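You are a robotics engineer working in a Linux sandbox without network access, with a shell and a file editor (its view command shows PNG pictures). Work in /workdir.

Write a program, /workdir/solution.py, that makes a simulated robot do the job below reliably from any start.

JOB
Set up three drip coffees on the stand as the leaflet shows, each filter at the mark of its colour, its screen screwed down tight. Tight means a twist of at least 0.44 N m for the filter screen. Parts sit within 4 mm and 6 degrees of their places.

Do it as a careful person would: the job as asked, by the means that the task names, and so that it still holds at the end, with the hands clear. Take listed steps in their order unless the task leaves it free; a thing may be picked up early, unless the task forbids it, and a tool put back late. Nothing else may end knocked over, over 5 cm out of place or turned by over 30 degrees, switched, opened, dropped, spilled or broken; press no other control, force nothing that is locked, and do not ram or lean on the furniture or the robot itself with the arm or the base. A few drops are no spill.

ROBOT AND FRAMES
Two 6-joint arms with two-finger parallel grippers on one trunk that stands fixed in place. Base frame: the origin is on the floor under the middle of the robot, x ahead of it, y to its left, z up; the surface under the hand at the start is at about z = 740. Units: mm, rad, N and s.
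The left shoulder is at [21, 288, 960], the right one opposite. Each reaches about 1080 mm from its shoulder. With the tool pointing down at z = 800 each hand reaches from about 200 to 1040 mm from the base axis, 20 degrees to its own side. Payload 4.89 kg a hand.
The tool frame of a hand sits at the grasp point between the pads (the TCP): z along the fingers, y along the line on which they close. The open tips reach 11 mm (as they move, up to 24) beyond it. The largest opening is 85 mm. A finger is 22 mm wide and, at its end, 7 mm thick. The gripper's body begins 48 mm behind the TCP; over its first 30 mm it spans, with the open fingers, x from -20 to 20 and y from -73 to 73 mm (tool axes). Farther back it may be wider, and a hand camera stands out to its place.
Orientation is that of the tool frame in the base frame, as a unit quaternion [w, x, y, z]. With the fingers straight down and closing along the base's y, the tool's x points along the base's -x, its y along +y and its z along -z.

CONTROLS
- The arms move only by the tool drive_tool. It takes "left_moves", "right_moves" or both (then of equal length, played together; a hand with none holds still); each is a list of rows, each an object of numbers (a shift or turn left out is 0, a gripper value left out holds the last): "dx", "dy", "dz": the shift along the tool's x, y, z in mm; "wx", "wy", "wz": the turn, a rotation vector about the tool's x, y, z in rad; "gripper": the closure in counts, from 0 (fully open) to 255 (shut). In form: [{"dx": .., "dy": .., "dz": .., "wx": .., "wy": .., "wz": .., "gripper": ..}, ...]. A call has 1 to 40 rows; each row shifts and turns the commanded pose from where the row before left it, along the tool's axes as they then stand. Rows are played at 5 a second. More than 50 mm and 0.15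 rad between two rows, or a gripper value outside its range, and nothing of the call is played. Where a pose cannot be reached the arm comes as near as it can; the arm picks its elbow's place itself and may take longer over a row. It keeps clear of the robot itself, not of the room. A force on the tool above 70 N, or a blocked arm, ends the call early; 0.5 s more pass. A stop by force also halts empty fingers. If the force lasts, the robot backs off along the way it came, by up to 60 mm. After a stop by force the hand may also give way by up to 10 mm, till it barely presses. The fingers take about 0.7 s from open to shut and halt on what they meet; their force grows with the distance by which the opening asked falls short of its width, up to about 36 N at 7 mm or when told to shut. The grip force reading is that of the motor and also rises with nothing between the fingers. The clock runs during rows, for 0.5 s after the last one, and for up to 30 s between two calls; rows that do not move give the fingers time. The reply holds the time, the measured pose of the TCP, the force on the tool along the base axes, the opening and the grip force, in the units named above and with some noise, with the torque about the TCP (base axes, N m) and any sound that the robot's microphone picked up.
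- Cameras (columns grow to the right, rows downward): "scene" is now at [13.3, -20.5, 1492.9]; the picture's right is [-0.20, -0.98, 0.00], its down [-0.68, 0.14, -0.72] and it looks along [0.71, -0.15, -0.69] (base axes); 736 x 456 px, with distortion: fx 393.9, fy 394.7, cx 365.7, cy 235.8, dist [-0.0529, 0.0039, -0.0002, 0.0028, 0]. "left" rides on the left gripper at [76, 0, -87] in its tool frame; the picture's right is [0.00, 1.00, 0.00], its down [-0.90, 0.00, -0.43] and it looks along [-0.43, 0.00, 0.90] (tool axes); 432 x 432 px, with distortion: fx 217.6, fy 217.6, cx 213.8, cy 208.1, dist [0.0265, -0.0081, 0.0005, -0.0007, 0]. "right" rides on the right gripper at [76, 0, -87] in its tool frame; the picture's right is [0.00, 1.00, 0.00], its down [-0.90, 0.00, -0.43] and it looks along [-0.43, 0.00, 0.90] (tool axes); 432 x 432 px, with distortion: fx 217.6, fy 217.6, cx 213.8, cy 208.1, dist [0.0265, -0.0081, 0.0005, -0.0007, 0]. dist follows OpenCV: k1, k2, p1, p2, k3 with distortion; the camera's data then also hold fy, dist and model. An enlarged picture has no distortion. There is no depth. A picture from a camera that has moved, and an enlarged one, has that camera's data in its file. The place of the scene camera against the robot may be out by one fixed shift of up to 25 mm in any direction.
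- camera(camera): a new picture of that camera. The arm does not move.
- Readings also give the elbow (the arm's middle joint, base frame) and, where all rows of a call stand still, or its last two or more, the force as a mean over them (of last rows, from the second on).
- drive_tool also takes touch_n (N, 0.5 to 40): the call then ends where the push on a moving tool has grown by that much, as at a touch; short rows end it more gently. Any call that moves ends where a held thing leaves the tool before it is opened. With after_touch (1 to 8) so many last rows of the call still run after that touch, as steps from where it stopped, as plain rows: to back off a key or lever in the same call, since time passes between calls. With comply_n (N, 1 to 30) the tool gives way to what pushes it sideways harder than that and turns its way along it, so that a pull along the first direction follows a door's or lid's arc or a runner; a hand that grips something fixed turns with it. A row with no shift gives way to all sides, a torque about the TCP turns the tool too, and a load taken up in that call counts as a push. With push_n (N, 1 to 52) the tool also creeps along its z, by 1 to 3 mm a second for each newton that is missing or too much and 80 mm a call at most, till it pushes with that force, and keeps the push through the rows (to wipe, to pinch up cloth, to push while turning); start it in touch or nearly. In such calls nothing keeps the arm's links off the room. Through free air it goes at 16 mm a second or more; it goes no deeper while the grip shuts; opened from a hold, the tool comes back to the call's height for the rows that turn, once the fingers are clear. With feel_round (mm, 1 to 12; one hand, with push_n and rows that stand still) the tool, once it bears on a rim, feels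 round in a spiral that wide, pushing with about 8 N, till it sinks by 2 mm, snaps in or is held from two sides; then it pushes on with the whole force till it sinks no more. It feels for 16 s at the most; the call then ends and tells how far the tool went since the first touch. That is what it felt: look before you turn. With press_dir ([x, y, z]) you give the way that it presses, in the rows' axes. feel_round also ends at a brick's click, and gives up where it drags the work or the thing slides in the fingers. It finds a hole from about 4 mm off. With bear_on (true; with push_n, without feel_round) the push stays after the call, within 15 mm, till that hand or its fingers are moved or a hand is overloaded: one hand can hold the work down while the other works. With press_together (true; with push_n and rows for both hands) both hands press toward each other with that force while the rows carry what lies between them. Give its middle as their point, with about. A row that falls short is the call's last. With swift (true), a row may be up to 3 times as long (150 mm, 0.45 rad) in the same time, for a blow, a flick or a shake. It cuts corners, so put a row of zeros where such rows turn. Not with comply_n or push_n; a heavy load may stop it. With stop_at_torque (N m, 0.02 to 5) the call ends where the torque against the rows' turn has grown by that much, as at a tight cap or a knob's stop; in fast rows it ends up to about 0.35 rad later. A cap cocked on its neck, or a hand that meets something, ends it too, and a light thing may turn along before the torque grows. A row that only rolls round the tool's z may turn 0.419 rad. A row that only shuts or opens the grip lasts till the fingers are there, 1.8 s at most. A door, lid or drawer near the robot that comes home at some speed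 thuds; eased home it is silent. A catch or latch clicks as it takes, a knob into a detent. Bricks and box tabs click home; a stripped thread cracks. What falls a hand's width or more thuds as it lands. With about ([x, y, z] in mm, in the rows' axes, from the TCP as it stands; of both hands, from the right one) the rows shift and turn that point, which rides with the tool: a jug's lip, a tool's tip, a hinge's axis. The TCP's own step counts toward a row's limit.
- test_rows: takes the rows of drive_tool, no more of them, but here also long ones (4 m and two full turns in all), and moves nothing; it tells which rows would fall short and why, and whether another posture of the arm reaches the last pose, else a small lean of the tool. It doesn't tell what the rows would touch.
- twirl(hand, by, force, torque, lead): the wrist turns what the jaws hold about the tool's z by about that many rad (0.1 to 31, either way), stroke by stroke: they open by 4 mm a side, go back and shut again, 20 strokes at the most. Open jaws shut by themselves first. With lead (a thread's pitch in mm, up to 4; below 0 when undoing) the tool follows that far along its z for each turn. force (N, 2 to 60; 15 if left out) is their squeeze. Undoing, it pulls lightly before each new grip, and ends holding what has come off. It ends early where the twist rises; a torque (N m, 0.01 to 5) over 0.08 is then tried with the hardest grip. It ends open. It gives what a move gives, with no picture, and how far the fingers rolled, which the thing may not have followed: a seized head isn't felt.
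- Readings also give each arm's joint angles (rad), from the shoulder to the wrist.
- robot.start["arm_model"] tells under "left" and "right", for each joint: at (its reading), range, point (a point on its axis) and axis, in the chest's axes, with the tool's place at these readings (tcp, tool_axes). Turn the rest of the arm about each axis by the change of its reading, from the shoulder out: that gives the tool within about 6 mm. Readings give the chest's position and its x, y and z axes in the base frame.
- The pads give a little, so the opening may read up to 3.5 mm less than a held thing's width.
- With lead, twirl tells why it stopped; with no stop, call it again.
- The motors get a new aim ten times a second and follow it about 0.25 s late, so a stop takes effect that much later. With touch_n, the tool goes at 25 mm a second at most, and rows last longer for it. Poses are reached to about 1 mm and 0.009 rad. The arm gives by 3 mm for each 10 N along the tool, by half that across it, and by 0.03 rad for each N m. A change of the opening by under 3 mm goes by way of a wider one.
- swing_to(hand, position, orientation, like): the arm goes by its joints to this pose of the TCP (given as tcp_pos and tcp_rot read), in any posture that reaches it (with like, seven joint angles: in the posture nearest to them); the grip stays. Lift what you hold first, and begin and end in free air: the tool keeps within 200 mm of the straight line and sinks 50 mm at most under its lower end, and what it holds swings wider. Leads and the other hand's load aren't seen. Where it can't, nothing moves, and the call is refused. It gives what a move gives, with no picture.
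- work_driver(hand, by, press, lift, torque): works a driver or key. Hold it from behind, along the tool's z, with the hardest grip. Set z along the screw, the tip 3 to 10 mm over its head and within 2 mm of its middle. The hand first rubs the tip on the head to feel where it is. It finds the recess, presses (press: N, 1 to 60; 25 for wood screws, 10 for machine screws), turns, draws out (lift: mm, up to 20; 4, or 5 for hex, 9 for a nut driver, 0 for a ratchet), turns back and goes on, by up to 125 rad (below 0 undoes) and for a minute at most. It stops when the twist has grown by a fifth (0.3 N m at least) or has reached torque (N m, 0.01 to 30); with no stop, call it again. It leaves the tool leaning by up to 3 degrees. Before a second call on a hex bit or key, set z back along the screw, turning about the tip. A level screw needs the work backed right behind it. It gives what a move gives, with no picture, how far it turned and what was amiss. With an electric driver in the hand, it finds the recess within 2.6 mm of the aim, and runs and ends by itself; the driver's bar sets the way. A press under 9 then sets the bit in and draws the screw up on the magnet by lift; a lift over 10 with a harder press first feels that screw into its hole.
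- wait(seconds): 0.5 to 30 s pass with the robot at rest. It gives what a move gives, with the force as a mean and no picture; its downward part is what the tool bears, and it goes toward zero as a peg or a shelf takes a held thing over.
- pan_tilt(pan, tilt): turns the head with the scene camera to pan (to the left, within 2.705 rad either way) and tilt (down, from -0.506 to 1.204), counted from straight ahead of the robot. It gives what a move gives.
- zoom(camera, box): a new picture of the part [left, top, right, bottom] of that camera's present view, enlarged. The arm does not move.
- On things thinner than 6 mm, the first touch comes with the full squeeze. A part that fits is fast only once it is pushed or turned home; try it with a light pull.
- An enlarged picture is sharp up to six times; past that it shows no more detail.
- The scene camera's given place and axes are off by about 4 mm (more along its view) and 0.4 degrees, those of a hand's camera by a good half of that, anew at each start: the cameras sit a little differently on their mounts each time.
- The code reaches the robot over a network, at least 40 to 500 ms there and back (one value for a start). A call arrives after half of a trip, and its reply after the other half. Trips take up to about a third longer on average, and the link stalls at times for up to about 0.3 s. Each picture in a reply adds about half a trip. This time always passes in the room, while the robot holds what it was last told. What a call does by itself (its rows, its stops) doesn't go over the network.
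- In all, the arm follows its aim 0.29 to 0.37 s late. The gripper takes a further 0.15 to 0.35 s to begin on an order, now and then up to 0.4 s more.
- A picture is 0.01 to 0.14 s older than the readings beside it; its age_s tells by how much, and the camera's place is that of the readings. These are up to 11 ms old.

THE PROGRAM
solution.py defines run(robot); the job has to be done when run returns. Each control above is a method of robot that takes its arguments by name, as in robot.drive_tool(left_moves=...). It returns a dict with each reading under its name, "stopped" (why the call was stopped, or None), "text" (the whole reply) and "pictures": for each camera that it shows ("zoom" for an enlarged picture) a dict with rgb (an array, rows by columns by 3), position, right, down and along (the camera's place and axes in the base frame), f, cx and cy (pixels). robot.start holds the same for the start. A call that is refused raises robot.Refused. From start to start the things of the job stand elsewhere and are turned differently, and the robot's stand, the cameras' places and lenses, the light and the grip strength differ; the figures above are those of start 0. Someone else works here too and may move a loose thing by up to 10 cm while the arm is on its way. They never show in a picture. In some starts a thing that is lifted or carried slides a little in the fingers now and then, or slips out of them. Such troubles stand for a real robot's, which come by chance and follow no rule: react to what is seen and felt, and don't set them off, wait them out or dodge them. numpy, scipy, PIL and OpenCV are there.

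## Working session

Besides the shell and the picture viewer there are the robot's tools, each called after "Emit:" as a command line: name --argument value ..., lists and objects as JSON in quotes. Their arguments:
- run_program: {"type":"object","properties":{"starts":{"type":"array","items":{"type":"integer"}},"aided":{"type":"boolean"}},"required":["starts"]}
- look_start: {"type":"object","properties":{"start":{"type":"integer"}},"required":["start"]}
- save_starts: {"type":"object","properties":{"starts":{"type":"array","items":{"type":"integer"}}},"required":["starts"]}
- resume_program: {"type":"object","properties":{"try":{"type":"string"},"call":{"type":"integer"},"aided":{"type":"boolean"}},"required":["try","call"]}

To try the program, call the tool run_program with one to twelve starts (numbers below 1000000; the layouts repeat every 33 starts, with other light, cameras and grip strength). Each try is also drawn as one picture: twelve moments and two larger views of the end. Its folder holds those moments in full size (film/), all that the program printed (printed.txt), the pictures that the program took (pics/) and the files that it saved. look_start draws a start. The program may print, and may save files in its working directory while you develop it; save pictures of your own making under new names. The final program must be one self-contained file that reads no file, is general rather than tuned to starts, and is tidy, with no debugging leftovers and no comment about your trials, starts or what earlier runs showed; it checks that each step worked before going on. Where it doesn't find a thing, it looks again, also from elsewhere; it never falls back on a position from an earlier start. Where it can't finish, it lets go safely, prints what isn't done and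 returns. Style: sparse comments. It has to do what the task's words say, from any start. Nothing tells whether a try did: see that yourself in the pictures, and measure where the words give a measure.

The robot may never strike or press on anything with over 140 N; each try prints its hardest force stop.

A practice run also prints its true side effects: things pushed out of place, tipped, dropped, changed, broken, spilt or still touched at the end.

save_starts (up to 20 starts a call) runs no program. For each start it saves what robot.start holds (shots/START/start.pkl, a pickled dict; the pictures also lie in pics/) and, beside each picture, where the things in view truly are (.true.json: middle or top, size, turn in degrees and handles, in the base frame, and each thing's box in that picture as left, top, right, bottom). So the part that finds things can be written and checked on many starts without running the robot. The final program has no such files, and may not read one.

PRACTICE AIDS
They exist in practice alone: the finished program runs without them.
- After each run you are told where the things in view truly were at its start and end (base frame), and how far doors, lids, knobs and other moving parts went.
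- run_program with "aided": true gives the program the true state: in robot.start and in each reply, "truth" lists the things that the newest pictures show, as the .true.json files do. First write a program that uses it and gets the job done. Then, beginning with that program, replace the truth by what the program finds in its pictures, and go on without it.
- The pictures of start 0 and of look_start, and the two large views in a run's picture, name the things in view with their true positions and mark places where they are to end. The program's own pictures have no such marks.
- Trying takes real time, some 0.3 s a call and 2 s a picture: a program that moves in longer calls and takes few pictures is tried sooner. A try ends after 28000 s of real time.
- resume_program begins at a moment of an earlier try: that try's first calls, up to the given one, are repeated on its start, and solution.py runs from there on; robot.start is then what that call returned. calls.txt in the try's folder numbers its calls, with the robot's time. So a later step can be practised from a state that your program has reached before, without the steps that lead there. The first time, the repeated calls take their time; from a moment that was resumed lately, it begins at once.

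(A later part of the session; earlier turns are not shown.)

```bash
cd /workdir; cat src/d_arm.py
```

```text
# ---------------------------------------------------------------- the arm and the room

SIDES = {'left': -1.0, 'right': 1.0}
ARM_BASE = np.array([60.0, -420.0, 960.0])
WRIST = 242.0
ROLL_LIMIT = np.radians(170)
CAMERA = np.array([76.0, 0.0, -87.0])
CAMERA_AXES = np.array([[0, -0.903, -0.43], [1, 0, 0], [0, -0.43, 0.903]])
PARKED = {'left': np.array([480.0, 450.0, 1000.0]), 'right': np.array([450.0, -580.0, 1000.0])}
ROOMY = 25.0
BACK = 65.0


def tool(heading, lean=0.0):
    """Fingers down with the camera toward the heading; lean tips the fingers that way and the camera up."""
    return spin(heading) @ turn(np.multiply.outer(lean, (0, -1.0, 0))) @ np.diag([1.0, -1.0, -1.0])


def tip_length(opening):
    return np.sqrt(57.5 ** 2 - (opening / 2 - 5.5) ** 2) - 33


@lru_cache(maxsize=None)
def hand_balls(opening):
    """The hand as balls (x, y, z, radius) in the tool frame."""
    y, tip = opening / 2, tip_length(opening)
    upper, lower = np.array([55 + opening / 12, -63.5 - 0.28 * opening]), np.array([y + 25.7, tip - 51])
    finger = [(8, y + 3.5, tip - back, 3.5) for back in (3, 14, 25, 35)] + [
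        (4, y + 10, tip - 11, 4), (4, y + 10, tip - 22, 4), (6, y + 15, tip - 38, 8),
        (12, y + 7.7, tip - 44.5, 7.5), (13, y / 2 + 10.5, tip / 2 - 61, 6.5),
        (9, *lower, 7), (9, *(lower + upper) / 2, 8), (9, *upper, 8)]
    body = [(0, 14, -84, 24), (0, -14, -84, 24), (0, 0, -108, 40), (0, 0, -145, 42), (0, 0, -190, 45),
            (82, 0, -100, 27), (55, 0, -118, 14)] + [(-38, side, z, 15) for side in (-8, 8) for z in (-78, -100)]
    return np.array([(i * x, j * y, z, r) for x, y, z, r in finger for i in (-1, 1) for j in (-1, 1)] + body)


def posture(side, position, rotation):
    """For tool poses: the reach to spare, the wrist's roll, and the arm as balls."""
    mirror = np.array([1, SIDES[side], 1])
    x, y, z = (rotation[..., i] * mirror for i in range(3))
    wrist = position * mirror - WRIST * z - ARM_BASE
    heading = np.arctan2(wrist[..., 1], wrist[..., 0]) - np.arcsin(134 / np.maximum(norm(wrist[..., :2]), 135))
    across = np.stack([-np.sin(heading), np.cos(heading), 0 * heading], -1)
    link = unit(np.cross(z, across))
    end = wrist - 100 * link - 134 * across
    span = norm(end)[..., None]
    along = (425 ** 2 - 392 ** 2 + span ** 2) / (2 * span)
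    elbow = along * unit(end) + np.sqrt(np.maximum(425 ** 2 - along ** 2, 0)) * np.cross(unit(end), across)
    centres = np.stack([wrist, wrist - 20 * z, wrist - 50 * link] + [end + d * across for d in (-10, 45, 100, 150)]
                       + [end + t * (elbow - end) + 7 * across for t in (0.15, 0.3, 0.45, 0.6, 0.8, 1)], -2)
    balls = np.concatenate([(centres + ARM_BASE) * mirror, np.full(centres.shape[:-1] + (1,), 47.0)], -1)
    spare = np.where(np.abs(dot(z, across)) < 0.945, 817 - span[..., 0], -1)
    return spare, np.arctan2(dot(link, y), -dot(link, x)), balls


def place_balls(balls, position, rotation):
    centres = position[..., None, :] + balls[:, :3] @ np.swapaxes(rotation, -1, -2)
    return np.concatenate([centres, np.broadcast_to(balls[:, 3:], centres.shape[:-1] + (1,))], -1)


def load_balls(shape, middle, axis):
    rings = [ring(r, z - shape.height / 2, 12) for r, low, high in shape.blocks for z in (low, high)]
    points = middle + np.concatenate(rings) @ swing(UP, axis).T
    return np.c_[points, np.zeros(len(points))]


def outside(points, pose, size):
    """How far points are outside a rectangle on the table."""
    return (np.abs((points[..., :2] - pose[:2]) @ spin(pose[5])[:2, :2]) - np.divide(size, 2)).max(-1)


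class Part:
    def __init__(self, shape, colour, pose, well=None):
        self.shape, self.colour, self.pose, self.well = shape, colour, pose, well

    @property
    def kind(self):
        return self.shape, self.colour

    @property
    def fallen(self):
        return norm(self.pose[3:]) > 0.55

    def overlaps(self, other):
        """Whether the two cannot both be where they are thought to be."""
        if {self.shape, other.shape} == {SCREEN, CUP} and other.well is not None:
            return False
        apart = self.pose[:3] - other.pose[:3]
        return (norm(apart[:2]) < 0.7 * (self.shape.radius + other.shape.radius)
                and abs(apart[2]) < 0.35 * (self.shape.height + other.shape.height))

    @property
    def resting(self):
        """Whether it stands on the table or a board."""
        return not self.fallen and self.pose[2] - self.shape.height / 2 < TABLE + 17

    def __str__(self):
        return f'{self.colour} {self.shape.name}' if self.shape in TINTED else self.shape.name


class Room:
    """What is known of the table and all on it."""

    def __init__(self):
        self.stand = self.leaflet = self.table = None
        self.boards, self.parts, self.marks = [], [], []
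        self.other_arm = np.zeros((0, 4))

    def loose(self):
        return [part for part in self.parts if part.well is None]

    def stack(self, well):
        return sorted((part for part in self.parts if part.well == well), key=lambda part: part.pose[2])

    def wells(self, stand=None):
        stand = self.stand if stand is None else stand
        return stand[..., None, :3] + WELLS @ np.swapaxes(spin(stand[..., 5]), -1, -2)

    def open_wells(self, part):
        """The wells on which this part comes next."""
        return [well for well in range(3)
                if len(self.stack(well)) == STEPS.index(part.shape) and part.colour in ('tint', self.marks[well])]

    def seat(self, shape, well):
        """The pose that a part is to have on its stack."""
        under = [self.wells()[well]] + [part.pose for part in self.stack(well)[:min(3, STEPS.index(shape))]]
        return pose_of(np.r_[under[-1][:2], SEATS[shape] + shape.height / 2])

    def move_stand(self, stand):
        for part in self.parts:
            if part.well is not None:
                part.pose[:3] = stand[:3] + spin(stand[5] - self.stand[5]) @ (part.pose[:3] - self.stand[:3])
        self.stand = stand

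    @contextmanager
    def minding(self, balls):
        """Meanwhile the other arm is in the way too."""
        self.other_arm = balls[balls[:, 3] > 5]
        yield
        self.other_arm = balls[:0]

    def off_stand(self, points):
        return outside(points, self.stand, (270, 110))

    def area(self, spacing, centre, radius):
        """Points of the table round a centre, but for those under the leaflet."""
        points = self.table[:2] + grid(np.arange(15, 640, spacing), np.arange(-585, 586, spacing))
        return points[(norm(points - centre) < radius) & (self.off_leaflet(points) > 15)]

    def off_leaflet(self, points):
        return outside(points, self.leaflet + np.r_[spin(self.leaflet[5]) @ (300, 0, 0), 0, 0, 0], (600, 420))

    def solids(self, skip, flat_things):
        """(middle, axes, half sizes, is round, weight). Low flat things are known well: a gap to them counts more."""
        def box(pose, middle, size, weight=1.0, pitch=0.0):
            axes = spin(pose[5])
            return pose[:3] + axes @ middle, axes @ turn((0, pitch, 0)), np.array(size) / 2, False, weight

        # The wall to the left, the shelf in its corner, and the furniture behind the robot.
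        yield box(self.table, (550, 1150, 400), (800, 1000, 2400))
        yield box(self.table, (650, 600, 620), (320, 320, 760))
        yield box(self.table, (-1290, 0, 400), (1000, 4000, 2400))
        yield box(self.leaflet, (110, 0, 112), (80, 426, 305), pitch=np.radians(30))
        if flat_things:
            yield box(self.table, (0, 0, -100), (3000, 3000, 200), 3.0)
            yield box(self.stand, (0, 0, 0), (270, 110, 24), 2.0)
        for board in self.boards:
            yield box(board, (0, 0, 0), (260, 330, 8), 1.0 + 2 * flat_things)
            for y in (-162, 162):
                yield box(board, (0, y, 3), (260, 8, 14), 1.0 + flat_things)
        for part in self.parts:
            if part not in skip:
                axes = swing(UP, axis_of(part.pose))
                for r, low, high in part.shape.blocks:
                    yield (part.pose[:3] + axes[:, 2] * (low + high - part.shape.height) / 2, axes,
                           np.array([r, r, (high - low) / 2]), True, 1.0)

    def clearance(self, balls, skip=(), flat_things=True):
        """The least gap between each set of balls and the things of the room, up to ROOMY."""
        x, y, z, radius = flat = np.ascontiguousarray(balls.reshape(-1, 4).T, np.float32)
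        gap = np.full(len(x), ROOMY, np.float32)
        for middle, axes, half, is_round, weight in self.solids(skip, flat_things):
            (cx, cy, cz), (ex, ey, ez) = middle.tolist(), (np.abs(axes) @ half + ROOMY).tolist()
            near = np.flatnonzero((np.abs(y - cy) < ey + radius) & (np.abs(z - cz) < ez + radius)
                                  & (np.abs(x - cx) < ex + radius))
            if len(near):
                local = np.abs((flat[:3, near].T - middle) @ axes)
                if is_round:
                    local[:, 0], local[:, 1] = norm(local[:, :2]), 0
                over = local - half
                distance = norm(np.maximum(over, 0)) + np.minimum(over.max(1), 0)
                gap[near] = np.minimum(gap[near], weight * (distance - radius[near]))
        for bx, by, bz, size in self.other_arm.tolist():
            gap = np.minimum(gap, np.sqrt((x - bx) ** 2 + (y - by) ** 2 + (z - bz) ** 2) - radius - size)
        return gap.reshape(balls.shape[:-1]).min(-1)

    def judge(self, side, position, rotation, balls, skip=()):
        """For tool poses: the reach to spare, the wrist's roll and the clearance of hand and arm."""
        spare, roll, arm = posture(side, position, rotation)
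        spare = np.where(np.abs(roll) < ROLL_LIMIT, spare, -1)
        gap, able = np.full(spare.shape, -ROOMY), spare > 0
        if able.any():
            hand = place_balls(balls, position[able], rotation[able])
            gap[able] = self.clearance(np.concatenate([hand, arm[able]], -2), skip)
        return spare, roll, gap

    def route(self, side, start, goal, balls, skip=()):
        """Tool poses from start to goal that rise clear of everything on the way, or None."""
        (p0, r0), (p1, r1) = start, goal
        x, y, z, w = Rotation.from_matrix(r1 @ r0.T).as_quat(canonical=True)
        twist = 2 * np.arctan2(z, w)
        rest = turn_vector(spin(-twist) @ r1 @ r0.T)
        floor = 12 + max([TABLE + 30] + [part.pose[2] + part.shape.height / 2 + 6
                                         for part in self.loose() if part not in skip])
        low = max(p[2] - (place_balls(balls, p, r) @ (0, 0, 1, -1)).min() for p, r in (start, goal))
        lowest = floor + low if norm(p1[:2] - p0[:2]) > 90 else 0
        base = ARM_BASE * (1, SIDES[side], 1)
        best = None
        for pull, rise in sorted(grid([0, 50, 130, 260], [0, 25, 60, 110, 180]).tolist(), key=sum):
            corners = [np.r_[p[:2] + pull * unit((base - p)[:2]), max(p[2], lowest) + rise] for p in (p0, p1)]
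            for angle in (twist, twist - np.copysign(2 * np.pi, twist)):
                steps = int(max(norm(corners[1] - corners[0]) / 40, (abs(angle) + norm(rest)) / 0.14)) + 1
                up, down = (int(np.ceil(norm(a - b) / 30)) for a, b in zip(corners, (p0, p1)))
                positions = np.concatenate([np.linspace(p0, corners[0], up, endpoint=False),
                                            np.linspace(*corners, steps, endpoint=False),
                                            np.linspace(corners[1], p1, down + 1)])
                t = np.clip((np.arange(len(positions)) - up) / steps, 0, 1)
                rotations = spin(t * angle) @ turn(np.outer(t, rest)) @ r0
                spare, roll, _ = posture(side, positions, rotations)
                if (spare[1:].min() < 2 or np.abs(np.diff(roll)).max() > 1
                        or np.abs(roll[1:]).max() > max(ROLL_LIMIT, abs(roll[0]))):
                    continue
                fine = [np.concatenate([a, (a[1:] + a[:-1]) / 2]) for a in (positions, rotations)]
                gap = self.clearance(arm_balls(side, *fine, balls), skip)
                wanted = np.minimum(gap[0] + 0.3 * norm(fine[0] - p0), gap[len(t) - 1] + 0.3 * norm(fine[0] - p1))
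                short = (np.minimum(wanted - 2, 16) - gap).max()
                if short <= 0:
                    return positions, rotations
                if gap.min() >= min(6, gap[0], gap[len(t) - 1]) and (best is None or short < best[0]):
                    best = short, (positions, rotations)


def arm_balls(side, position, rotation, balls):
    return np.concatenate([place_balls(balls, position, rotation), posture(side, position, rotation)[2]], -2)


class Camera:
    def __init__(self, robot, name):
        self.robot, self.name, self.lens, self.mount = robot, name, robot.start['pictures'][name], np.zeros(6)
        self.size = np.array(self.lens['rgb'].shape[1::-1])

    def enlarge(self, slopes, width):
        """An enlarged picture round a direction; both are given as slopes from the camera's axis."""
        half = np.clip(self.lens['f'] * width / self.size.min(), 1 / 12, 1 / 2) * self.size
        bent = slopes * (1 + self.lens['dist'][0] * min(slopes @ slopes, 1))
        centre = np.clip((self.lens['cx'], self.lens['cy']) + self.lens['f'] * bent, half, self.size - half)
        reply = self.robot.zoom(camera=self.name, box=[int(v) for v in np.r_[centre - half, centre + half]])
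        return Picture(reply['pictures']['zoom'], self.mount)

    def picture(self, point, radius):
        """An enlarged picture of all within a radius of the point."""
        eye, axes = self.place()
        ray = (point - eye) @ axes
        depth = max(ray[2], 50)
        return self.enlarge(ray[:2] / depth, radius * norm(ray) / depth ** 2)

    def close_up(self, shape, pose, margin=12):
        return self.picture(pose[:3], np.hypot(shape.radius, shape.height / 2) + margin)

    def locate(self, shape, colour, point):
        """(score, pose) of a part that lies any way up, roughly on the line of sight to a point."""
        picture = self.close_up(shape, point, 30)
        across = np.arange(-16, 17, 4)
        places = point + grid(across, across, np.arange(-40, 41, 20)) @ swing(UP, unit(picture.eye - point)).T
        return best_of(find_fallen(picture, shape, colour, places[places[:, 2] > TABLE], 1, 10))


class Head(Camera):
    def __init__(self, robot):
        super().__init__(robot, 'scene')
        self.pictures = []

    def place(self):
        return self.pictures[0].eye, self.pictures[0].axes

    def overview(self):
        """The whole table, then its thirds."""
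        self.robot.pan_tilt(pan=0.0, tilt=0.72)
        self.pictures = [self.enlarge(np.array(slopes), width) for slopes, width in (
            ((0.07, -0.04), 0.452), ((-0.26, 0), 0.217), ((0.08, 0), 0.217), ((0.42, 0), 0.217))]
        return self.pictures

    def correct(self, shift):
        """Takes note that the camera is so far from where it is said to be."""
        self.mount[:3] += shift @ self.place()[1]
        for picture in self.pictures:
            picture.remount(self.mount)


class Hand(Camera):
    def __init__(self, robot, side, readings):
        super().__init__(robot, side)
        self.side, self.readings = side, readings
        self.span, self.part, self.grip, self.held = 85.0, None, None, None

    def read(self, name):
        return self.readings[f'{self.side}_{name}']

    @property
    def position(self):
        return np.array(self.read('tcp_pos'), float)

    @property
    def rotation(self):
        return Rotation.from_quat(np.roll(self.read('tcp_rot'), -1)).as_matrix()

    def place(self):
        return self.position + self.rotation @ CAMERA, self.rotation @ CAMERA_AXES

    def balls(self):
        own = hand_balls(self.span)
        return np.concatenate([own, load_balls(self.part.shape, *self.held)]) if self.part else own

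    def drive(self, rows, **options):
        """Plays rows; gives the reason if they were stopped."""
        for first in range(0, len(rows), 40):
            self.readings.update(self.robot.drive_tool(**{self.side + '_moves': rows[first:first + 40]}, **options))
            if self.readings['stopped']:
                break
        return self.readings['stopped']

    def follow(self, positions, rotations, **options):
        shifts = apply(rotations[:-1].transpose(0, 2, 1), np.diff(positions, axis=0))
        turns = turn_vector(rotations[:-1].transpose(0, 2, 1) @ rotations[1:])
        rows = [dict(zip(('dx', 'dy', 'dz', 'wx', 'wy', 'wz'), row)) for row in np.c_[shifts, turns].tolist()]
        return self.drive(rows + [{'dz': 0.0}] * (not options), **options)

    def move(self, position, rotation=None, step=25.0, **options):
        start = self.rotation
        change = np.zeros(3) if rotation is None else turn_vector(rotation @ start.T)
        count = int(max(norm(position - self.position) / step, norm(change) / 0.12)) + 2
        return self.follow(np.linspace(self.position, position, count),
                           turn(np.linspace(0 * change, change, count)) @ start, **options)

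    def glide(self, position, rotation=None, step=25.0):
        if self.move(position, rotation, step):
            raise Trouble(f'the {self.side} hand was stopped')

    def feel(self, position, force=4.0, step=3.5):
        """Goes slowly toward a position; tells whether it touched something."""
        return bool(self.move(position, step=step, touch_n=force))

    def back_off(self):
        self.glide(self.position - BACK * self.rotation[:, 2], step=18)

    def aim(self, point, target):
        """Brings a point of the tool frame right over a target; the last bit goes by the wrist, which is finer."""
        for _ in range(5):
            position, rotation = self.position, self.rotation
            miss = (target - position - rotation @ point) * (1, 1, 0)
            if norm(miss) < 0.35:
                return
            if norm(miss) > 1.4:
                self.glide(position + miss)
                continue
            lever = rotation @ (point + (0, 0, WRIST))
            tilted = turn(np.cross(lever, miss - UP * (miss @ lever) / lever[2]) / (lever @ lever)) @ rotation
            self.glide(position + WRIST * (tilted - rotation)[:, 2], tilted)

    def push(self):
        """How hard the fingertips press."""
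        return -(self.read('ft_force') @ self.rotation[:, 2])

    def ease(self):
        for _ in range(6):
            if self.push() > 2.5:
                self.drive([{'dz': -0.17 * self.push()}] * 2 + [{'dz': 0.0}])

    def open(self, span):
        if span != self.span or self.part:
            self.drive([{'gripper': int(np.clip(3 * (85.3 - span), 0, 255)) if span < 85 else 0}])
        self.span, self.part = span, None

    def close(self, width):
        """Shuts the fingers; tells whether they hold something that wide."""
        self.drive([{'gripper': 255}])
        self.span = width
        return self.holds()

    def holds(self):
        return -4.5 < self.read('opening') - self.span < 2.5

    def check_hold(self):
        if not self.holds():
            raise Trouble(f'the {self.part} slipped out')
```

```bash
cd /workdir; cat src/e_plan.py
```

```text
# ---------------------------------------------------------------- planning

LEANS = np.radians([0, 10, 20, 30, 38, 45, 52, 58])
HEADINGS = np.radians(np.arange(0, 360, 15))
NEVER = 1e3


class Grip:
    """How a part lies in the fingers. lean is the tool's against the part, poise the tool's when it is set down."""
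    # Width where it is held, opening to take it, height of the fingertips over its foot.
    USUAL = {GLASS: (56, 74, 42), SAUCER: (80, 85, 6), CUP: (56, 74, 25), SCREEN: (16, 36, 30.5), LID: (18, 38, 24)}
    # For a fallen part: width and height of its broadest hold, and the tilt from which it drops back on its foot.
    BROAD = {GLASS: (54, 40, 0.25), SAUCER: (80, 13, 0.8), CUP: (56, 25, 0.45), SCREEN: (46.5, 1, 0.6),
             LID: (59, 7, 0.7)}

    def __init__(self, shape, lean, broad):
        self.shape, self.lean, self.broad, self.axis = shape, lean, broad, tool(0, lean)[2]
        self.poise = np.clip(lean, -0.6, LEANS[-1])
        self.cost = 5 * abs(self.poise)
        if broad:
            self.width, height, most = self.BROAD[shape]
            self.opening, self.approach = min(85, self.width + 18), 35
            self.middle = (0, 0, tip_length(self.width) - 7) + (shape.height / 2 - height) * self.axis
            left = abs(lean - self.poise) / most
            self.cost += 8 * left ** 2 if left < 1 else 40
        else:
            self.width, self.opening, tips = self.USUAL[shape]
            self.approach = min(BACK, (shape.height - tips + 5) / np.cos(lean))
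            x = -9 * min(1, lean / 0.8)
            rise = shape.height / 2 - tips - (x + 11) * np.sin(lean)
            self.middle = (x, 0, tip_length(self.width)) + rise * self.axis
        self.load = load_balls(shape, self.middle, self.axis)
        self.balls = np.r_[hand_balls(self.width), self.load]
        self.lookout = 30 * UP if broad else self.view_past()

    def view_past(self):
        """From where the part is set down to where the camera sees its seat past it, for heading 0."""
        def bearing(points):
            return np.arctan2(CAMERA[0] - points[:, 0], points[:, 2] - CAMERA[2])

        seat = ring(31, (27 if self.shape is SCREEN else 8) - self.shape.height / 2, 12)
        for back in range(0, 200, 5):
            shift = np.array([-back, 0, self.shape.height + 22])
            if bearing(self.middle + (seat - shift) @ tool(0, self.lean)).max() < bearing(self.load).min():
                break
        return shift

    def taking(self, pose, heading):
        rotation = turn(pose[3:]) @ tool(heading, self.lean)
        return pose[:3] - rotation @ self.middle, rotation

    def setting(self, pose, heading):
        """The tool's pose at which the part, or else a fingertip, comes down on the foot of the given pose."""
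        rotation = tool(heading, self.poise)
        front = self.balls[self.balls[:, 2] > -10] if self.broad else self.load
        position = pose[:3] - rotation @ self.middle
        position[..., 2] = pose[2] - self.shape.height / 2 - (front @ np.r_[tool(0, self.poise)[2], -1]).min()
        return position, rotation


@lru_cache(maxsize=None)
def grips(shape, broad):
    return [Grip(shape, lean, broad) for lean in (np.radians(np.arange(-138, 139, 8)) if broad else LEANS)]


def strain(spare, roll, gap):
    cost = 40 / (np.maximum(gap, 0) + 1) + 30 / (np.maximum(spare, 0) + 2) + 2 * ramp(np.abs(roll), 2.5, 3)
    return np.where((gap < 2.5) | (spare < 3), NEVER, cost)


def grip_costs(room, side, choices, pose, skip, setting):
    """Cost and wrist roll, by grip and heading, of taking a part at a pose or of setting it down there."""
    stops, rotations = [], []
    for grip in choices:
        position, rotation = (grip.setting if setting else grip.taking)(pose, HEADINGS)
        above = spin(HEADINGS) @ grip.lookout if setting else 30 * UP
        stops.append([position + 3 * UP * (setting and grip.broad), position - BACK / 2 * rotation[..., 2],
                      position - BACK * rotation[..., 2], position + (42 if setting else 15) * UP, position + above])
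        rotations.append([rotation] * 5)
    opening = min(grip.opening, grip.width + 10) if setting else grip.opening
    spare, roll, gap = room.judge(side, np.swapaxes(stops, 0, 1), np.swapaxes(rotations, 0, 1),
                                  hand_balls(opening), skip)
    spare[1:] += 15 * (spare[1:] > 3)
    return strain(spare.min(0), roll[0], gap.min(0)), roll[0]


def transfers(choices, take, give):
    """(cost, grip, heading to take, heading to give) of the best ways from one pose to another."""
    (take_cost, take_roll), (give_cost, give_roll) = take, give
    rolled = np.abs(take_roll[:, :, None] - give_roll[:, None])
    own, lean = np.array([(grip.cost, abs(grip.poise)) for grip in choices]).T[..., None, None]
    cost = (take_cost[:, :, None] + give_cost[:, None] + own + rolled * (0.2 + lean)
            + NEVER * ((lean > 0.3) & (rolled > 2.6)))
    best = zip(*np.unravel_index(np.argsort(cost, axis=None)[:8], cost.shape))
    return [(cost[i, j, k], choices[i], HEADINGS[j], HEADINGS[k]) for i, j, k in best if cost[i, j, k] < NEVER]


def free_spots(room, part, near):
    """Poses of a part on flat, free places of the table and boards, the handiest first."""
    places = room.table[:3] + grid(np.arange(70, 380, 25), np.arange(-500, 501, 25), [0])
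    radius, flat = part.shape.radius, np.ones(len(places), bool)
    for board in room.boards:
        off_board = outside(places, board, (260, 330))
        flat &= np.abs(off_board + 4) > radius + 14
        places[off_board < 0, 2] = TABLE + 8
    gap = np.min([norm(places[:, :2] - other.pose[:2]) - other.shape.radius for other in room.parts]
                 + [room.off_stand(places), room.off_leaflet(places)], 0) - radius
    cost = norm(places[:, :2] - near) - 4 * np.minimum(gap, 60)
    poses, usable = pose_of(places + UP * part.shape.height / 2), flat & (gap > 22)
    return [group[0] for group in peaks(poses[usable], -cost[usable], 70, 10)]


HOLD_HEIGHT = SEATS[CUP] + 33
HOLD_SHORT = 9.0
KNOB_HEIGHT = SEATS[SCREEN] + 28.5 + tip_length(16)
DISC_HEIGHT = SEATS[SCREEN] - THREAD + 2 + tip_length(16)


def longest_run(flags):
    edges = np.flatnonzero(np.diff(np.r_[0, flags, 0])).reshape(-1, 2)
    return edges[np.argmax(np.diff(edges))] if len(edges) else (0, 0)


def upright_reach(side, places):
    """The reach to spare of an upright hand above screens at these places."""
    places = places * (1, 1, 0) + UP * (KNOB_HEIGHT + 20)
    return posture(side, places, np.broadcast_to(tool(0), places.shape + (3,)))[0]


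def holder_poses(centre, stand_turn, backs=(0,)):
    """Poses from which a hand may hold a cup from the side, with its camera below."""
    headings = stand_turn + np.radians(np.arange(0, 360, 6))
    rotations = np.concatenate([tool(headings, np.radians(lean)) for lean in (-70, -76, -82)])
    return np.r_[centre, HOLD_HEIGHT] - np.multiply.outer(np.add(backs, HOLD_SHORT), rotations[..., 2]), rotations


def screwing_plan(room, well, skip=()):
    """(cost, turning side, holding side, holder's pose, headings of a stroke, heading to tighten from) or None."""
    cup = room.stack(well)[2]
    skip, plans = [*skip, *room.stack(well)[2:]], []
    for turner, holder in (('left', 'right'), ('right', 'left')):
        reach = upright_reach(turner, cup.pose[:3])
        if reach < 3:
            continue
        toward = ARM_BASE * (1, SIDES[turner], 1) - cup.pose[:3]
        headings = np.arctan2(toward[1], toward[0]) + np.radians(np.arange(180, -181, -10))
        places = np.array([[np.r_[cup.pose[:2], z]] * len(headings)
                           for z in (DISC_HEIGHT, KNOB_HEIGHT - THREAD, KNOB_HEIGHT + 20)])
        stops, rotations = holder_poses(cup.pose[:2], room.stand[5], (0, 20, 40, BACK))
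        spare, roll, gap = room.judge(holder, stops, np.array([rotations] * 4), hand_balls(70), skip)
        costs = strain(spare.min(0), roll[0], gap.min(0))
        for i in np.argsort(costs)[:min(8, np.sum(costs < NEVER))]:
            with room.minding(arm_balls(holder, stops[0, i], rotations[i], hand_balls(56))):
                spare, _, gap = room.judge(turner, places, np.array([tool(headings)] * 3), hand_balls(20), skip)
            first, last = longest_run((spare.min(0) > 0) & (gap[1:].min(0) > 8))
            deep_gap, k = max(((min(gap[0, k:k + 9].min(), 15), k) for k in range(first, last - 8)), default=(0, 0))
            if deep_gap > 2:
                cost = costs[i] + 40 / (deep_gap + 1) + 60 / (reach + 2) + 40 / (last - first)
                plans.append((cost, turner, holder, (stops[0, i], rotations[i]), headings[[first, last - 1]],
                              headings[k]))
    return min(plans, key=lambda plan: plan[0], default=None)


def workable(room, stand, limit):
    """Whether, with the stand at this pose, there will be room and reach to screw down all three screens."""
    built = copy(room)
    built.stand = stand
    built.parts = [Part(shape, 'tint', pose_of(np.r_[place[:2], SEATS[shape] + shape.height / 2]), well)
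                   for well, place in enumerate(built.wells()) for shape in STEPS[:4]]
    plans = (screwing_plan(built, well) for well in np.argsort(-built.wells()[:, 0]))
    return all(plan and plan[0] < limit for plan in plans)


def stand_move(room, skip=()):
    """The nearest workable pose of the stand to which the way is free, or None."""
    moves = grid(np.arange(-140, 21, 10), np.arange(-100, 101, 20), [0], [0], [0], np.radians(np.arange(-63, 64, 9)))
    moves = moves[np.max([upright_reach(side, room.wells(room.stand + moves)) for side in SIDES], 0).min(-1) > 11]
    size = np.c_[norm(moves[:, :2]) / 47, np.abs(moves[:, 5]) / 0.49]
    rim = np.concatenate([join(line_edges(rectangle(0, 0, 270, 110, z), 12))[0] for z in (-6, 12)])
    balls = np.c_[rim, np.zeros(len(rim))]
    least = min(8, room.clearance(place_balls(balls, room.stand[:3], spin(room.stand[5])), skip, False) - 1)
    for move in moves[np.argsort(norm(size) + (size.max(1) > 1))]:
        way = room.stand + np.outer((0.25, 0.5, 0.75, 1), move)
        swept = place_balls(balls, way[:, :3], spin(way[:, 5]))
        if (swept[-1, :, 0].min() > room.table[0] + 15 and room.clearance(swept, skip, False).min() > least
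                and workable(room, way[-1], 15)):
            return way[-1]
    return None
```

```bash
cd /workdir; sed -n 1,340p src/f_job.py
```

```text
# ---------------------------------------------------------------- the job

SURE = 0.42
CERTAIN = 0.56
PUSH = 62.0
TIGHT, AMPLY_TIGHT = 0.47, 0.56


class Job:
    def __init__(self, robot):
        self.room, self.head = Room(), Head(robot)
        readings = dict(robot.start)
        self.hands = {side: Hand(robot, side, readings) for side in SIDES}
        self.twists, self.phantoms = {}, []
        self.begun, self.stand_moves, self.setbacks = False, 0, 0

    # ---- getting about

    def travel(self, hand, position, rotation, skip=(), alone=True):
        other = next(other for other in self.hands.values() if other is not hand)
        if alone:
            self.park(other)
        with self.room.minding(arm_balls(other.side, other.position, other.rotation, other.balls())):
            path = self.room.route(hand.side, (hand.position, hand.rotation), (position, rotation), hand.balls(), skip)
        if path is None:
            raise NoWay(f'no free way for the {hand.side} hand')
        if hand.follow(*path):
            raise Trouble(f'the {hand.side} hand was stopped on its way')
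        if norm(hand.position - position) > 4 or norm(turn_vector(rotation @ hand.rotation.T)) > 0.02:
            hand.glide(position, rotation)
        if norm(hand.position - position) > 8:
            raise Trouble(f'the {hand.side} hand did not get there')

    def park(self, hand):
        place = PARKED[hand.side]
        if norm(hand.position - place) < 15:
            return
        if self.room.table is None:
            return hand.glide(place, tool(np.pi), 40)
        try:
            self.travel(hand, place, tool(np.pi), alone=False)
        except NoWay:
            hand.glide(hand.position + 60 * UP - 30 * hand.rotation[:, 2])
            self.travel(hand, place, tool(np.pi), alone=False)

    def viewpoint(self, hand, point, distance, roll=None):
        """(cost, position, rotation) of the best pose from which a hand's camera looks at a point."""
        rotations = np.concatenate([tool(HEADINGS, lean) for lean in LEANS[:6]])
        positions = point - rotations @ (CAMERA + distance * CAMERA_AXES[:, 2])
        spare, rolls, gap = self.room.judge(hand.side, positions, rotations, hand.balls())
        costs = strain(spare, rolls, gap - 15) + 6 * np.repeat(LEANS[:6], len(HEADINGS))
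        best = np.argmin(costs if roll is None else costs + 8 * np.abs(rolls - roll))
        return costs[best], positions[best], rotations[best]

    def go_and_look(self, point, distance):
        """Brings the handier hand's camera to look at a point; gives that hand, or None."""
        views = {hand: self.viewpoint(hand, point, distance) for hand in self.hands.values()}
        for hand, (cost, position, rotation) in sorted(views.items(), key=lambda item: item[1][0]):
            if cost < NEVER:
                with suppress(NoWay):
                    self.travel(hand, position, rotation)
                    return hand
        return None

    # ---- seeing

    def survey(self):
        """Finds the stand, the furniture and the loose parts with the head camera."""
        for hand in self.hands.values():
            self.park(hand)
        room, (wide, *thirds) = self.room, self.head.overview()
        xs, ys, height = np.arange(560, 1100, 8), np.arange(-700, 500, 8), TABLE + 12
        for picture in thirds[1], thirds[0], thirds[2]:
            score, stand = find_rigid(picture, STAND, xs, ys[picture.shows(grid([830], ys, [height]), 30)], height,
                                      np.arange(0, 360, 5), 6.0, FLAT + (0, 0, 15 * (room.stand is None), 0, 0, 0))
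            if score > SURE:
                break
        if room.stand is None:
            if score < SURE:
                raise Trouble('the stand is not to be seen')
            self.head.correct((height - stand[2]) * UP)
            room.stand = np.r_[stand[:2], height, stand[3:]]
            self.read_marks(picture)
            room.table = find_rigid(wide, TABLE_TOP, np.arange(500, 760, 6), np.arange(-350, 150, 6), TABLE,
                                    np.arange(-6, 7, 1.5), 6.0)[1]
        elif score > SURE and norm(room.wells(stand) - room.wells()).max() > 8:
            room.move_stand(stand)
        room.leaflet = find_rigid(wide, LEAFLET, np.arange(850, 1250, 10), np.arange(-500, 300, 10), TABLE,
                                  np.arange(-42, 43, 3), 8.0)[1]
        boards = [find_rigid(wide, BOARD, xs, room.table[1] + side * np.arange(80, 480, 8), TABLE + 4,
                             np.arange(-45, 46, 3), 7.0) for side in (1, -1)]
        room.boards = [pose for score, pose in boards if score > 0.3]
        self.note_parts(thirds, room.table[:2] + (340, 0), 800)
        if self.begun:
            self.hunt(self.head, thirds, room.table[:2] + (340, 0), 800)

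    def read_marks(self, picture):
        stand = self.room.stand
        u, v = np.int32(picture.project(stand[:3] + np.array(MARKS) @ spin(stand[5]).T) + 0.5).T
        shares = picture.paints[:len(COLOURS), v, u].mean(1).T
        self.room.marks = [COLOURS[i] for i in linear_sum_assignment(-shares)[1]]

    def missing(self):
        """(shape, colour) of each part that has no known place."""
        wanted = [(shape, colour if shape in TINTED else 'tint') for shape in STEPS for colour in COLOURS]
        for part in self.room.parts + [hand.part for hand in self.hands.values() if hand.part]:
            wanted.remove(part.kind)
        return wanted

    def note_parts(self, pictures, centre, radius):
        """Looks for parts that stand round a point of the table, and brings their places up to date."""
        room = self.room
        area = room.area(4, centre, radius)
        area = area[room.off_stand(area) > 5]
        near = [part for part in room.loose() if part.resting and norm(part.pose[:2] - centre) < radius + 110]
        new = [] if self.begun else self.missing()
        wanted = [part.kind for part in near] + new
        sights = [(score, Part(*kind, pose)) for picture in pictures for kind in dict.fromkeys(wanted)
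                  for score, pose in find_parts(picture, *kind, area) if score > SURE]
        seen, others = [], [part for part in room.parts if part not in near]
        for _, part in sorted(sights, key=lambda sight: -sight[0]):
            if part.kind in wanted and not any(part.overlaps(other) for other in seen + others):
                wanted.remove(part.kind)
                seen.append(part)
        for kind in dict.fromkeys(part.kind for part in seen):
            known, found = ([part for part in parts if part.kind == kind] for parts in (near, seen))
            cost = np.array([[min(norm(part.pose[:2] - other.pose[:2]), 300) for other in known]
                             + [130] * new.count(kind) for part in found])
            for i, j in zip(*linear_sum_assignment(cost)):
                if j >= len(known):
                    room.parts.append(found[i])
                elif cost[i, j] < 130:
                    known[j].pose = found[i].pose

    def hunt(self, camera, pictures, centre, radius):
        """Looks for missing parts that may lie any way up, also on the stand."""
        room = self.room
        area = room.area(6, centre, radius)
        places = np.concatenate([combine(area, [[TABLE + 27]]),
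                                 combine(area[room.off_stand(area) < 10], TABLE + grid([58, 90, 120, 150]))])
        for kind in self.missing():
            def rate(score, pose):
                known = pose is None or any(Part(*kind, pose).overlaps(other) for other in room.parts)
                return -1 if known else score - 0.15 * sum(norm(pose[:3] - spot) < 25 for spot in self.phantoms)

            leads = [lead for picture in pictures for lead in find_fallen(picture, *kind, places, 12, 2)]
            leads = [lead for lead in sorted(leads, key=lambda lead: -rate(*lead))[:5] if rate(*lead) > 0.2]
            score, pose = best_of((rate(*sight), sight[1]) for sight in
                                  (camera.locate(*kind, pose[:3]) for _, pose in leads))
            if score > SURE:
                room.parts.append(Part(*kind, pose))
                self.adopt(room.parts[-1])

    def adopt(self, part):
        """A part that has come down right on its seat counts as set."""
        for well in self.room.open_wells(part):
            seat = self.room.seat(part.shape, well)
            if norm(part.pose[:3] - seat[:3]) < 14 and norm(part.pose[3:]) < 0.3:
                part.pose, part.well = seat, well

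    def search(self):
        """Looks over the table with the hand cameras for parts that the head does not see."""
        room = self.room
        for point in [room.stand[:3], *(room.table[:3] + grid([150, 430], [-420, -140, 140, 420], [20]))]:
            hand = self.go_and_look(point, 340) if self.missing() else None
            if hand:
                pictures = [hand.picture(point, 230)]
                self.note_parts(pictures, point[:2], 230)
                if self.begun:
                    self.hunt(hand, pictures, point[:2], 230)

    def calibrate(self):
        """Each hand looks at the stand from several sides; that also shows how far off the head camera is."""
        room, stands = self.room, []
        for hand in self.hands.values():
            pictures = []
            for roll, distance in ((0, 330), (1.3, 230), (2.6, 330), (-1.5, 260)):
                cost, position, rotation = self.viewpoint(hand, room.stand[:3], distance, roll)
                if cost < NEVER:
                    with suppress(NoWay):
                        self.travel(hand, position, rotation)
                        pictures.append(hand.picture(room.stand[:3], 165))
            hand.mount, stand = calibrate(pictures, room.stand)
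            stands.append(stand)
        stand = np.r_[np.mean(stands, 0)[:5], stands[0][5]]
        shift = stand[:3] - room.stand[:3]
        self.head.correct(shift)
        room.stand = stand
        for pose in [room.table, room.leaflet] + room.boards + [part.pose for part in room.parts]:
            pose[:3] += shift

    def confirm(self, hand, part):
        """Measures a loose part from close by, and forgets it if it is not there."""
        score, pose = refine(hand.close_up(part.shape, part.pose), part, part.pose, LOOSE)
        if score < CERTAIN:
            score, pose = best_of([(score, pose), hand.locate(*part.kind, part.pose[:3])])
        if score < SURE:
            self.room.parts.remove(part)
            self.phantoms.append(part.pose[:3])
            raise Trouble(f'the {part} is not where it was')
        part.pose = pose

    def verify(self, hand, part, seat, leeway):
        """Makes sure that a part of a stack stands level on its seat; otherwise it counts as loose or missing."""
        picture = hand.close_up(part.shape, seat)
        level, upright = refine(picture, part, seat, STANDING)
        free, pose = refine(picture, part, seat, LOOSE)
        if level > max(0.25, free - 0.12) and norm(upright[:2] - seat[:2]) < leeway:
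            part.pose = pose_of(np.r_[upright[:2], seat[2]])
            return
        stack = self.room.stack(part.well)
        for other in stack[stack.index(part):]:
            self.room.parts.remove(other)
        if len(self.room.stack(part.well)) < 4:
            self.twists.pop(part.well, None)
        if free > SURE:
            self.room.parts.append(Part(*part.kind, pose))
        raise Trouble(f'the {part} does not sit right')

    def sight_stand(self, hand, x, reach, colour='tint'):
        """Measures the stand by the piece of it that is near a place along its length."""
        stand = self.room.stand
        picture = hand.picture(stand[:3] + spin(stand[5]) @ (x, 0, 12), reach + 25)
        near = np.arange(-12, 13, 3)
        poses = stand + grid(near, near, [0], [0], [0], [-0.04, 0, 0.04])
        score, pose = picture.best_fit(STAND.piece(x, reach), poses, stand, SHIFTED, colour)
        if score < 0.3:
            raise Trouble('the stand is not where it was')
        self.room.move_stand(pose)

    # ---- taking and setting down

    def pick(self, hand, part, grip, heading):
        """Takes a part and lifts it. Gives False if a closer look calls for another plan."""
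        room = self.room
        planned, rotation = grip.taking(part.pose, heading)
        hand.open(grip.opening)
        self.travel(hand, planned - BACK * rotation[:, 2], rotation)
        if part.resting:
            self.note_parts([hand.picture(part.pose[:3], 170)], part.pose[:2], 150)
        if norm(grip.taking(part.pose, heading)[0] - planned) > 30:
            return False
        self.confirm(hand, part)
        position, rotation = grip.taking(part.pose, heading)
        stops = position - np.outer((0, BACK / 2, BACK), rotation[:, 2])
        spare, _, gap = room.judge(hand.side, stops, np.array([rotation] * 3), hand_balls(grip.opening), [part])
        if spare.min() < 2 or gap.min() < 2 or norm(stops[-1] - hand.position) > 45:
            return False
        above = position - grip.approach * rotation[:, 2]
        hand.glide(above, rotation)
        if grip.opening - grip.width < 10:
            hand.aim(np.zeros(3), above)
        if hand.feel(hand.position + (position - above), 4) or not hand.close(grip.width):
            hand.open(grip.opening)
            hand.back_off()
            raise Trouble(f'the fingers missed the {part}')
        room.parts.remove(part)
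        middle = (part.pose[:3] - hand.position) @ hand.rotation
        hand.part, hand.grip = part, grip
        hand.held = middle * (1, 0, 1), unit(axis_of(part.pose) @ hand.rotation * (1, 0, 1))
        hand.glide(hand.position + 30 * UP, step=12)
        hand.check_hold()
        return True

    def inspect(self, hand):
        """Sees how the part sits in the fingers."""
        position, rotation = hand.position, hand.rotation
        expected = pose_of(position + rotation @ hand.held[0], rotation @ hand.held[1])
        score, pose = refine(hand.close_up(hand.part.shape, expected), hand.part, expected, HELD)
        if score > 0.35:
            hand.held = (pose[:3] - position) @ rotation, axis_of(pose) @ rotation

    def lower(self, hand, target, rim, leeway):
        """Brings the held part's foot level down on a target, past a rim so high above it; tells if it got there."""
        self.inspect(hand)
        middle, axis = hand.held
        foot, rotation = middle - hand.part.shape.height / 2 * axis, swing(hand.rotation @ axis, UP) @ hand.rotation

        def height():
            return (hand.position + hand.rotation @ foot - target)[2]

        start = target + (rim + 3) * UP - rotation @ foot
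        hand.glide(start, rotation, 12)
        hand.aim(foot, target)
        touched = rim > 8 and hand.feel(hand.position + (8.5 - height()) * UP)
        if not touched:
            hand.aim(foot, target)
            touched = hand.feel(hand.position - (height() + leeway + 3) * UP, 3, step=1.6)
        hand.check_hold()
        if touched and height() < leeway:
            return True
        hand.glide(start + 10 * UP, step=12)
        return False

    def place(self, hand, heading, goal, well=None):
        """Sets the held part down at a pose: on a well's stack, or on a free spot."""
        room, part, grip = self.room, hand.part, hand.grip
        position, rotation = grip.setting(goal, heading)
        self.travel(hand, position + spin(heading) @ grip.lookout, rotation)
        stack = [] if well is None else room.stack(well)
        if well is None:
            self.note_parts([hand.picture(goal[:3], 150)], goal[:2], 130)
            if any(norm(other.pose[:2] - goal[:2]) < other.shape.radius + part.shape.radius + 10
                   for other in room.parts):
                raise Trouble('the free spot is taken')
        elif stack:
            self.verify(hand, stack[:3][-1], stack[:3][-1].pose, 9)
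        else:
            self.sight_stand(hand, WELLS[well, 0], 70, room.marks[well])
        goal = goal if well is None else room.seat(part.shape, well)
        target = goal[:3] - part.shape.height / 2 * UP
        tops = [under.pose[2] + under.shape.height / 2 for under in stack]
        rim = 3 if well is None else max(tops + [TABLE + 24]) - target[2]
        self.travel(hand, grip.setting(goal, heading)[0] + (rim + 15) * UP, rotation)
        if grip.broad:
            hand.feel(hand.position - 30 * UP, 3)
        elif not any(self.lower(hand, target + nudge, rim, 9 if well is None else 1.8)
                     for nudge in np.r_[np.zeros((2, 3)), ring(1.0, 0, 4)]):
            raise Trouble(f'the {part} does not go home')
        part.pose, part.well = goal.copy(), well
        room.parts.append(part)
        hand.open(min(85, hand.span + 10))
        hand.back_off()
        if well is None:
            self.confirm(hand, part)
        elif part.shape is not SCREEN:
            self.verify(hand, part, goal, 3.5)

    def carry(self, part, plans, goal, well=None):
        """Follows the first of the (cost, side, grip, heading, heading) plans that has a free way."""
        first = self.setbacks // 2 * 3 % len(plans)
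        for _, side, grip, take, give in plans[first:] + plans[:first]:
            (p0, r0), (p1, r1) = grip.taking(part.pose, take), grip.setting(goal, give)
            if self.room.route(side, (p0 + 30 * UP, r0), (p1 + spin(give) @ grip.lookout, r1), grip.balls, [part]):
                try:
                    taken = self.pick(self.hands[side], part, grip, take)
                except NoWay:
                    continue
```

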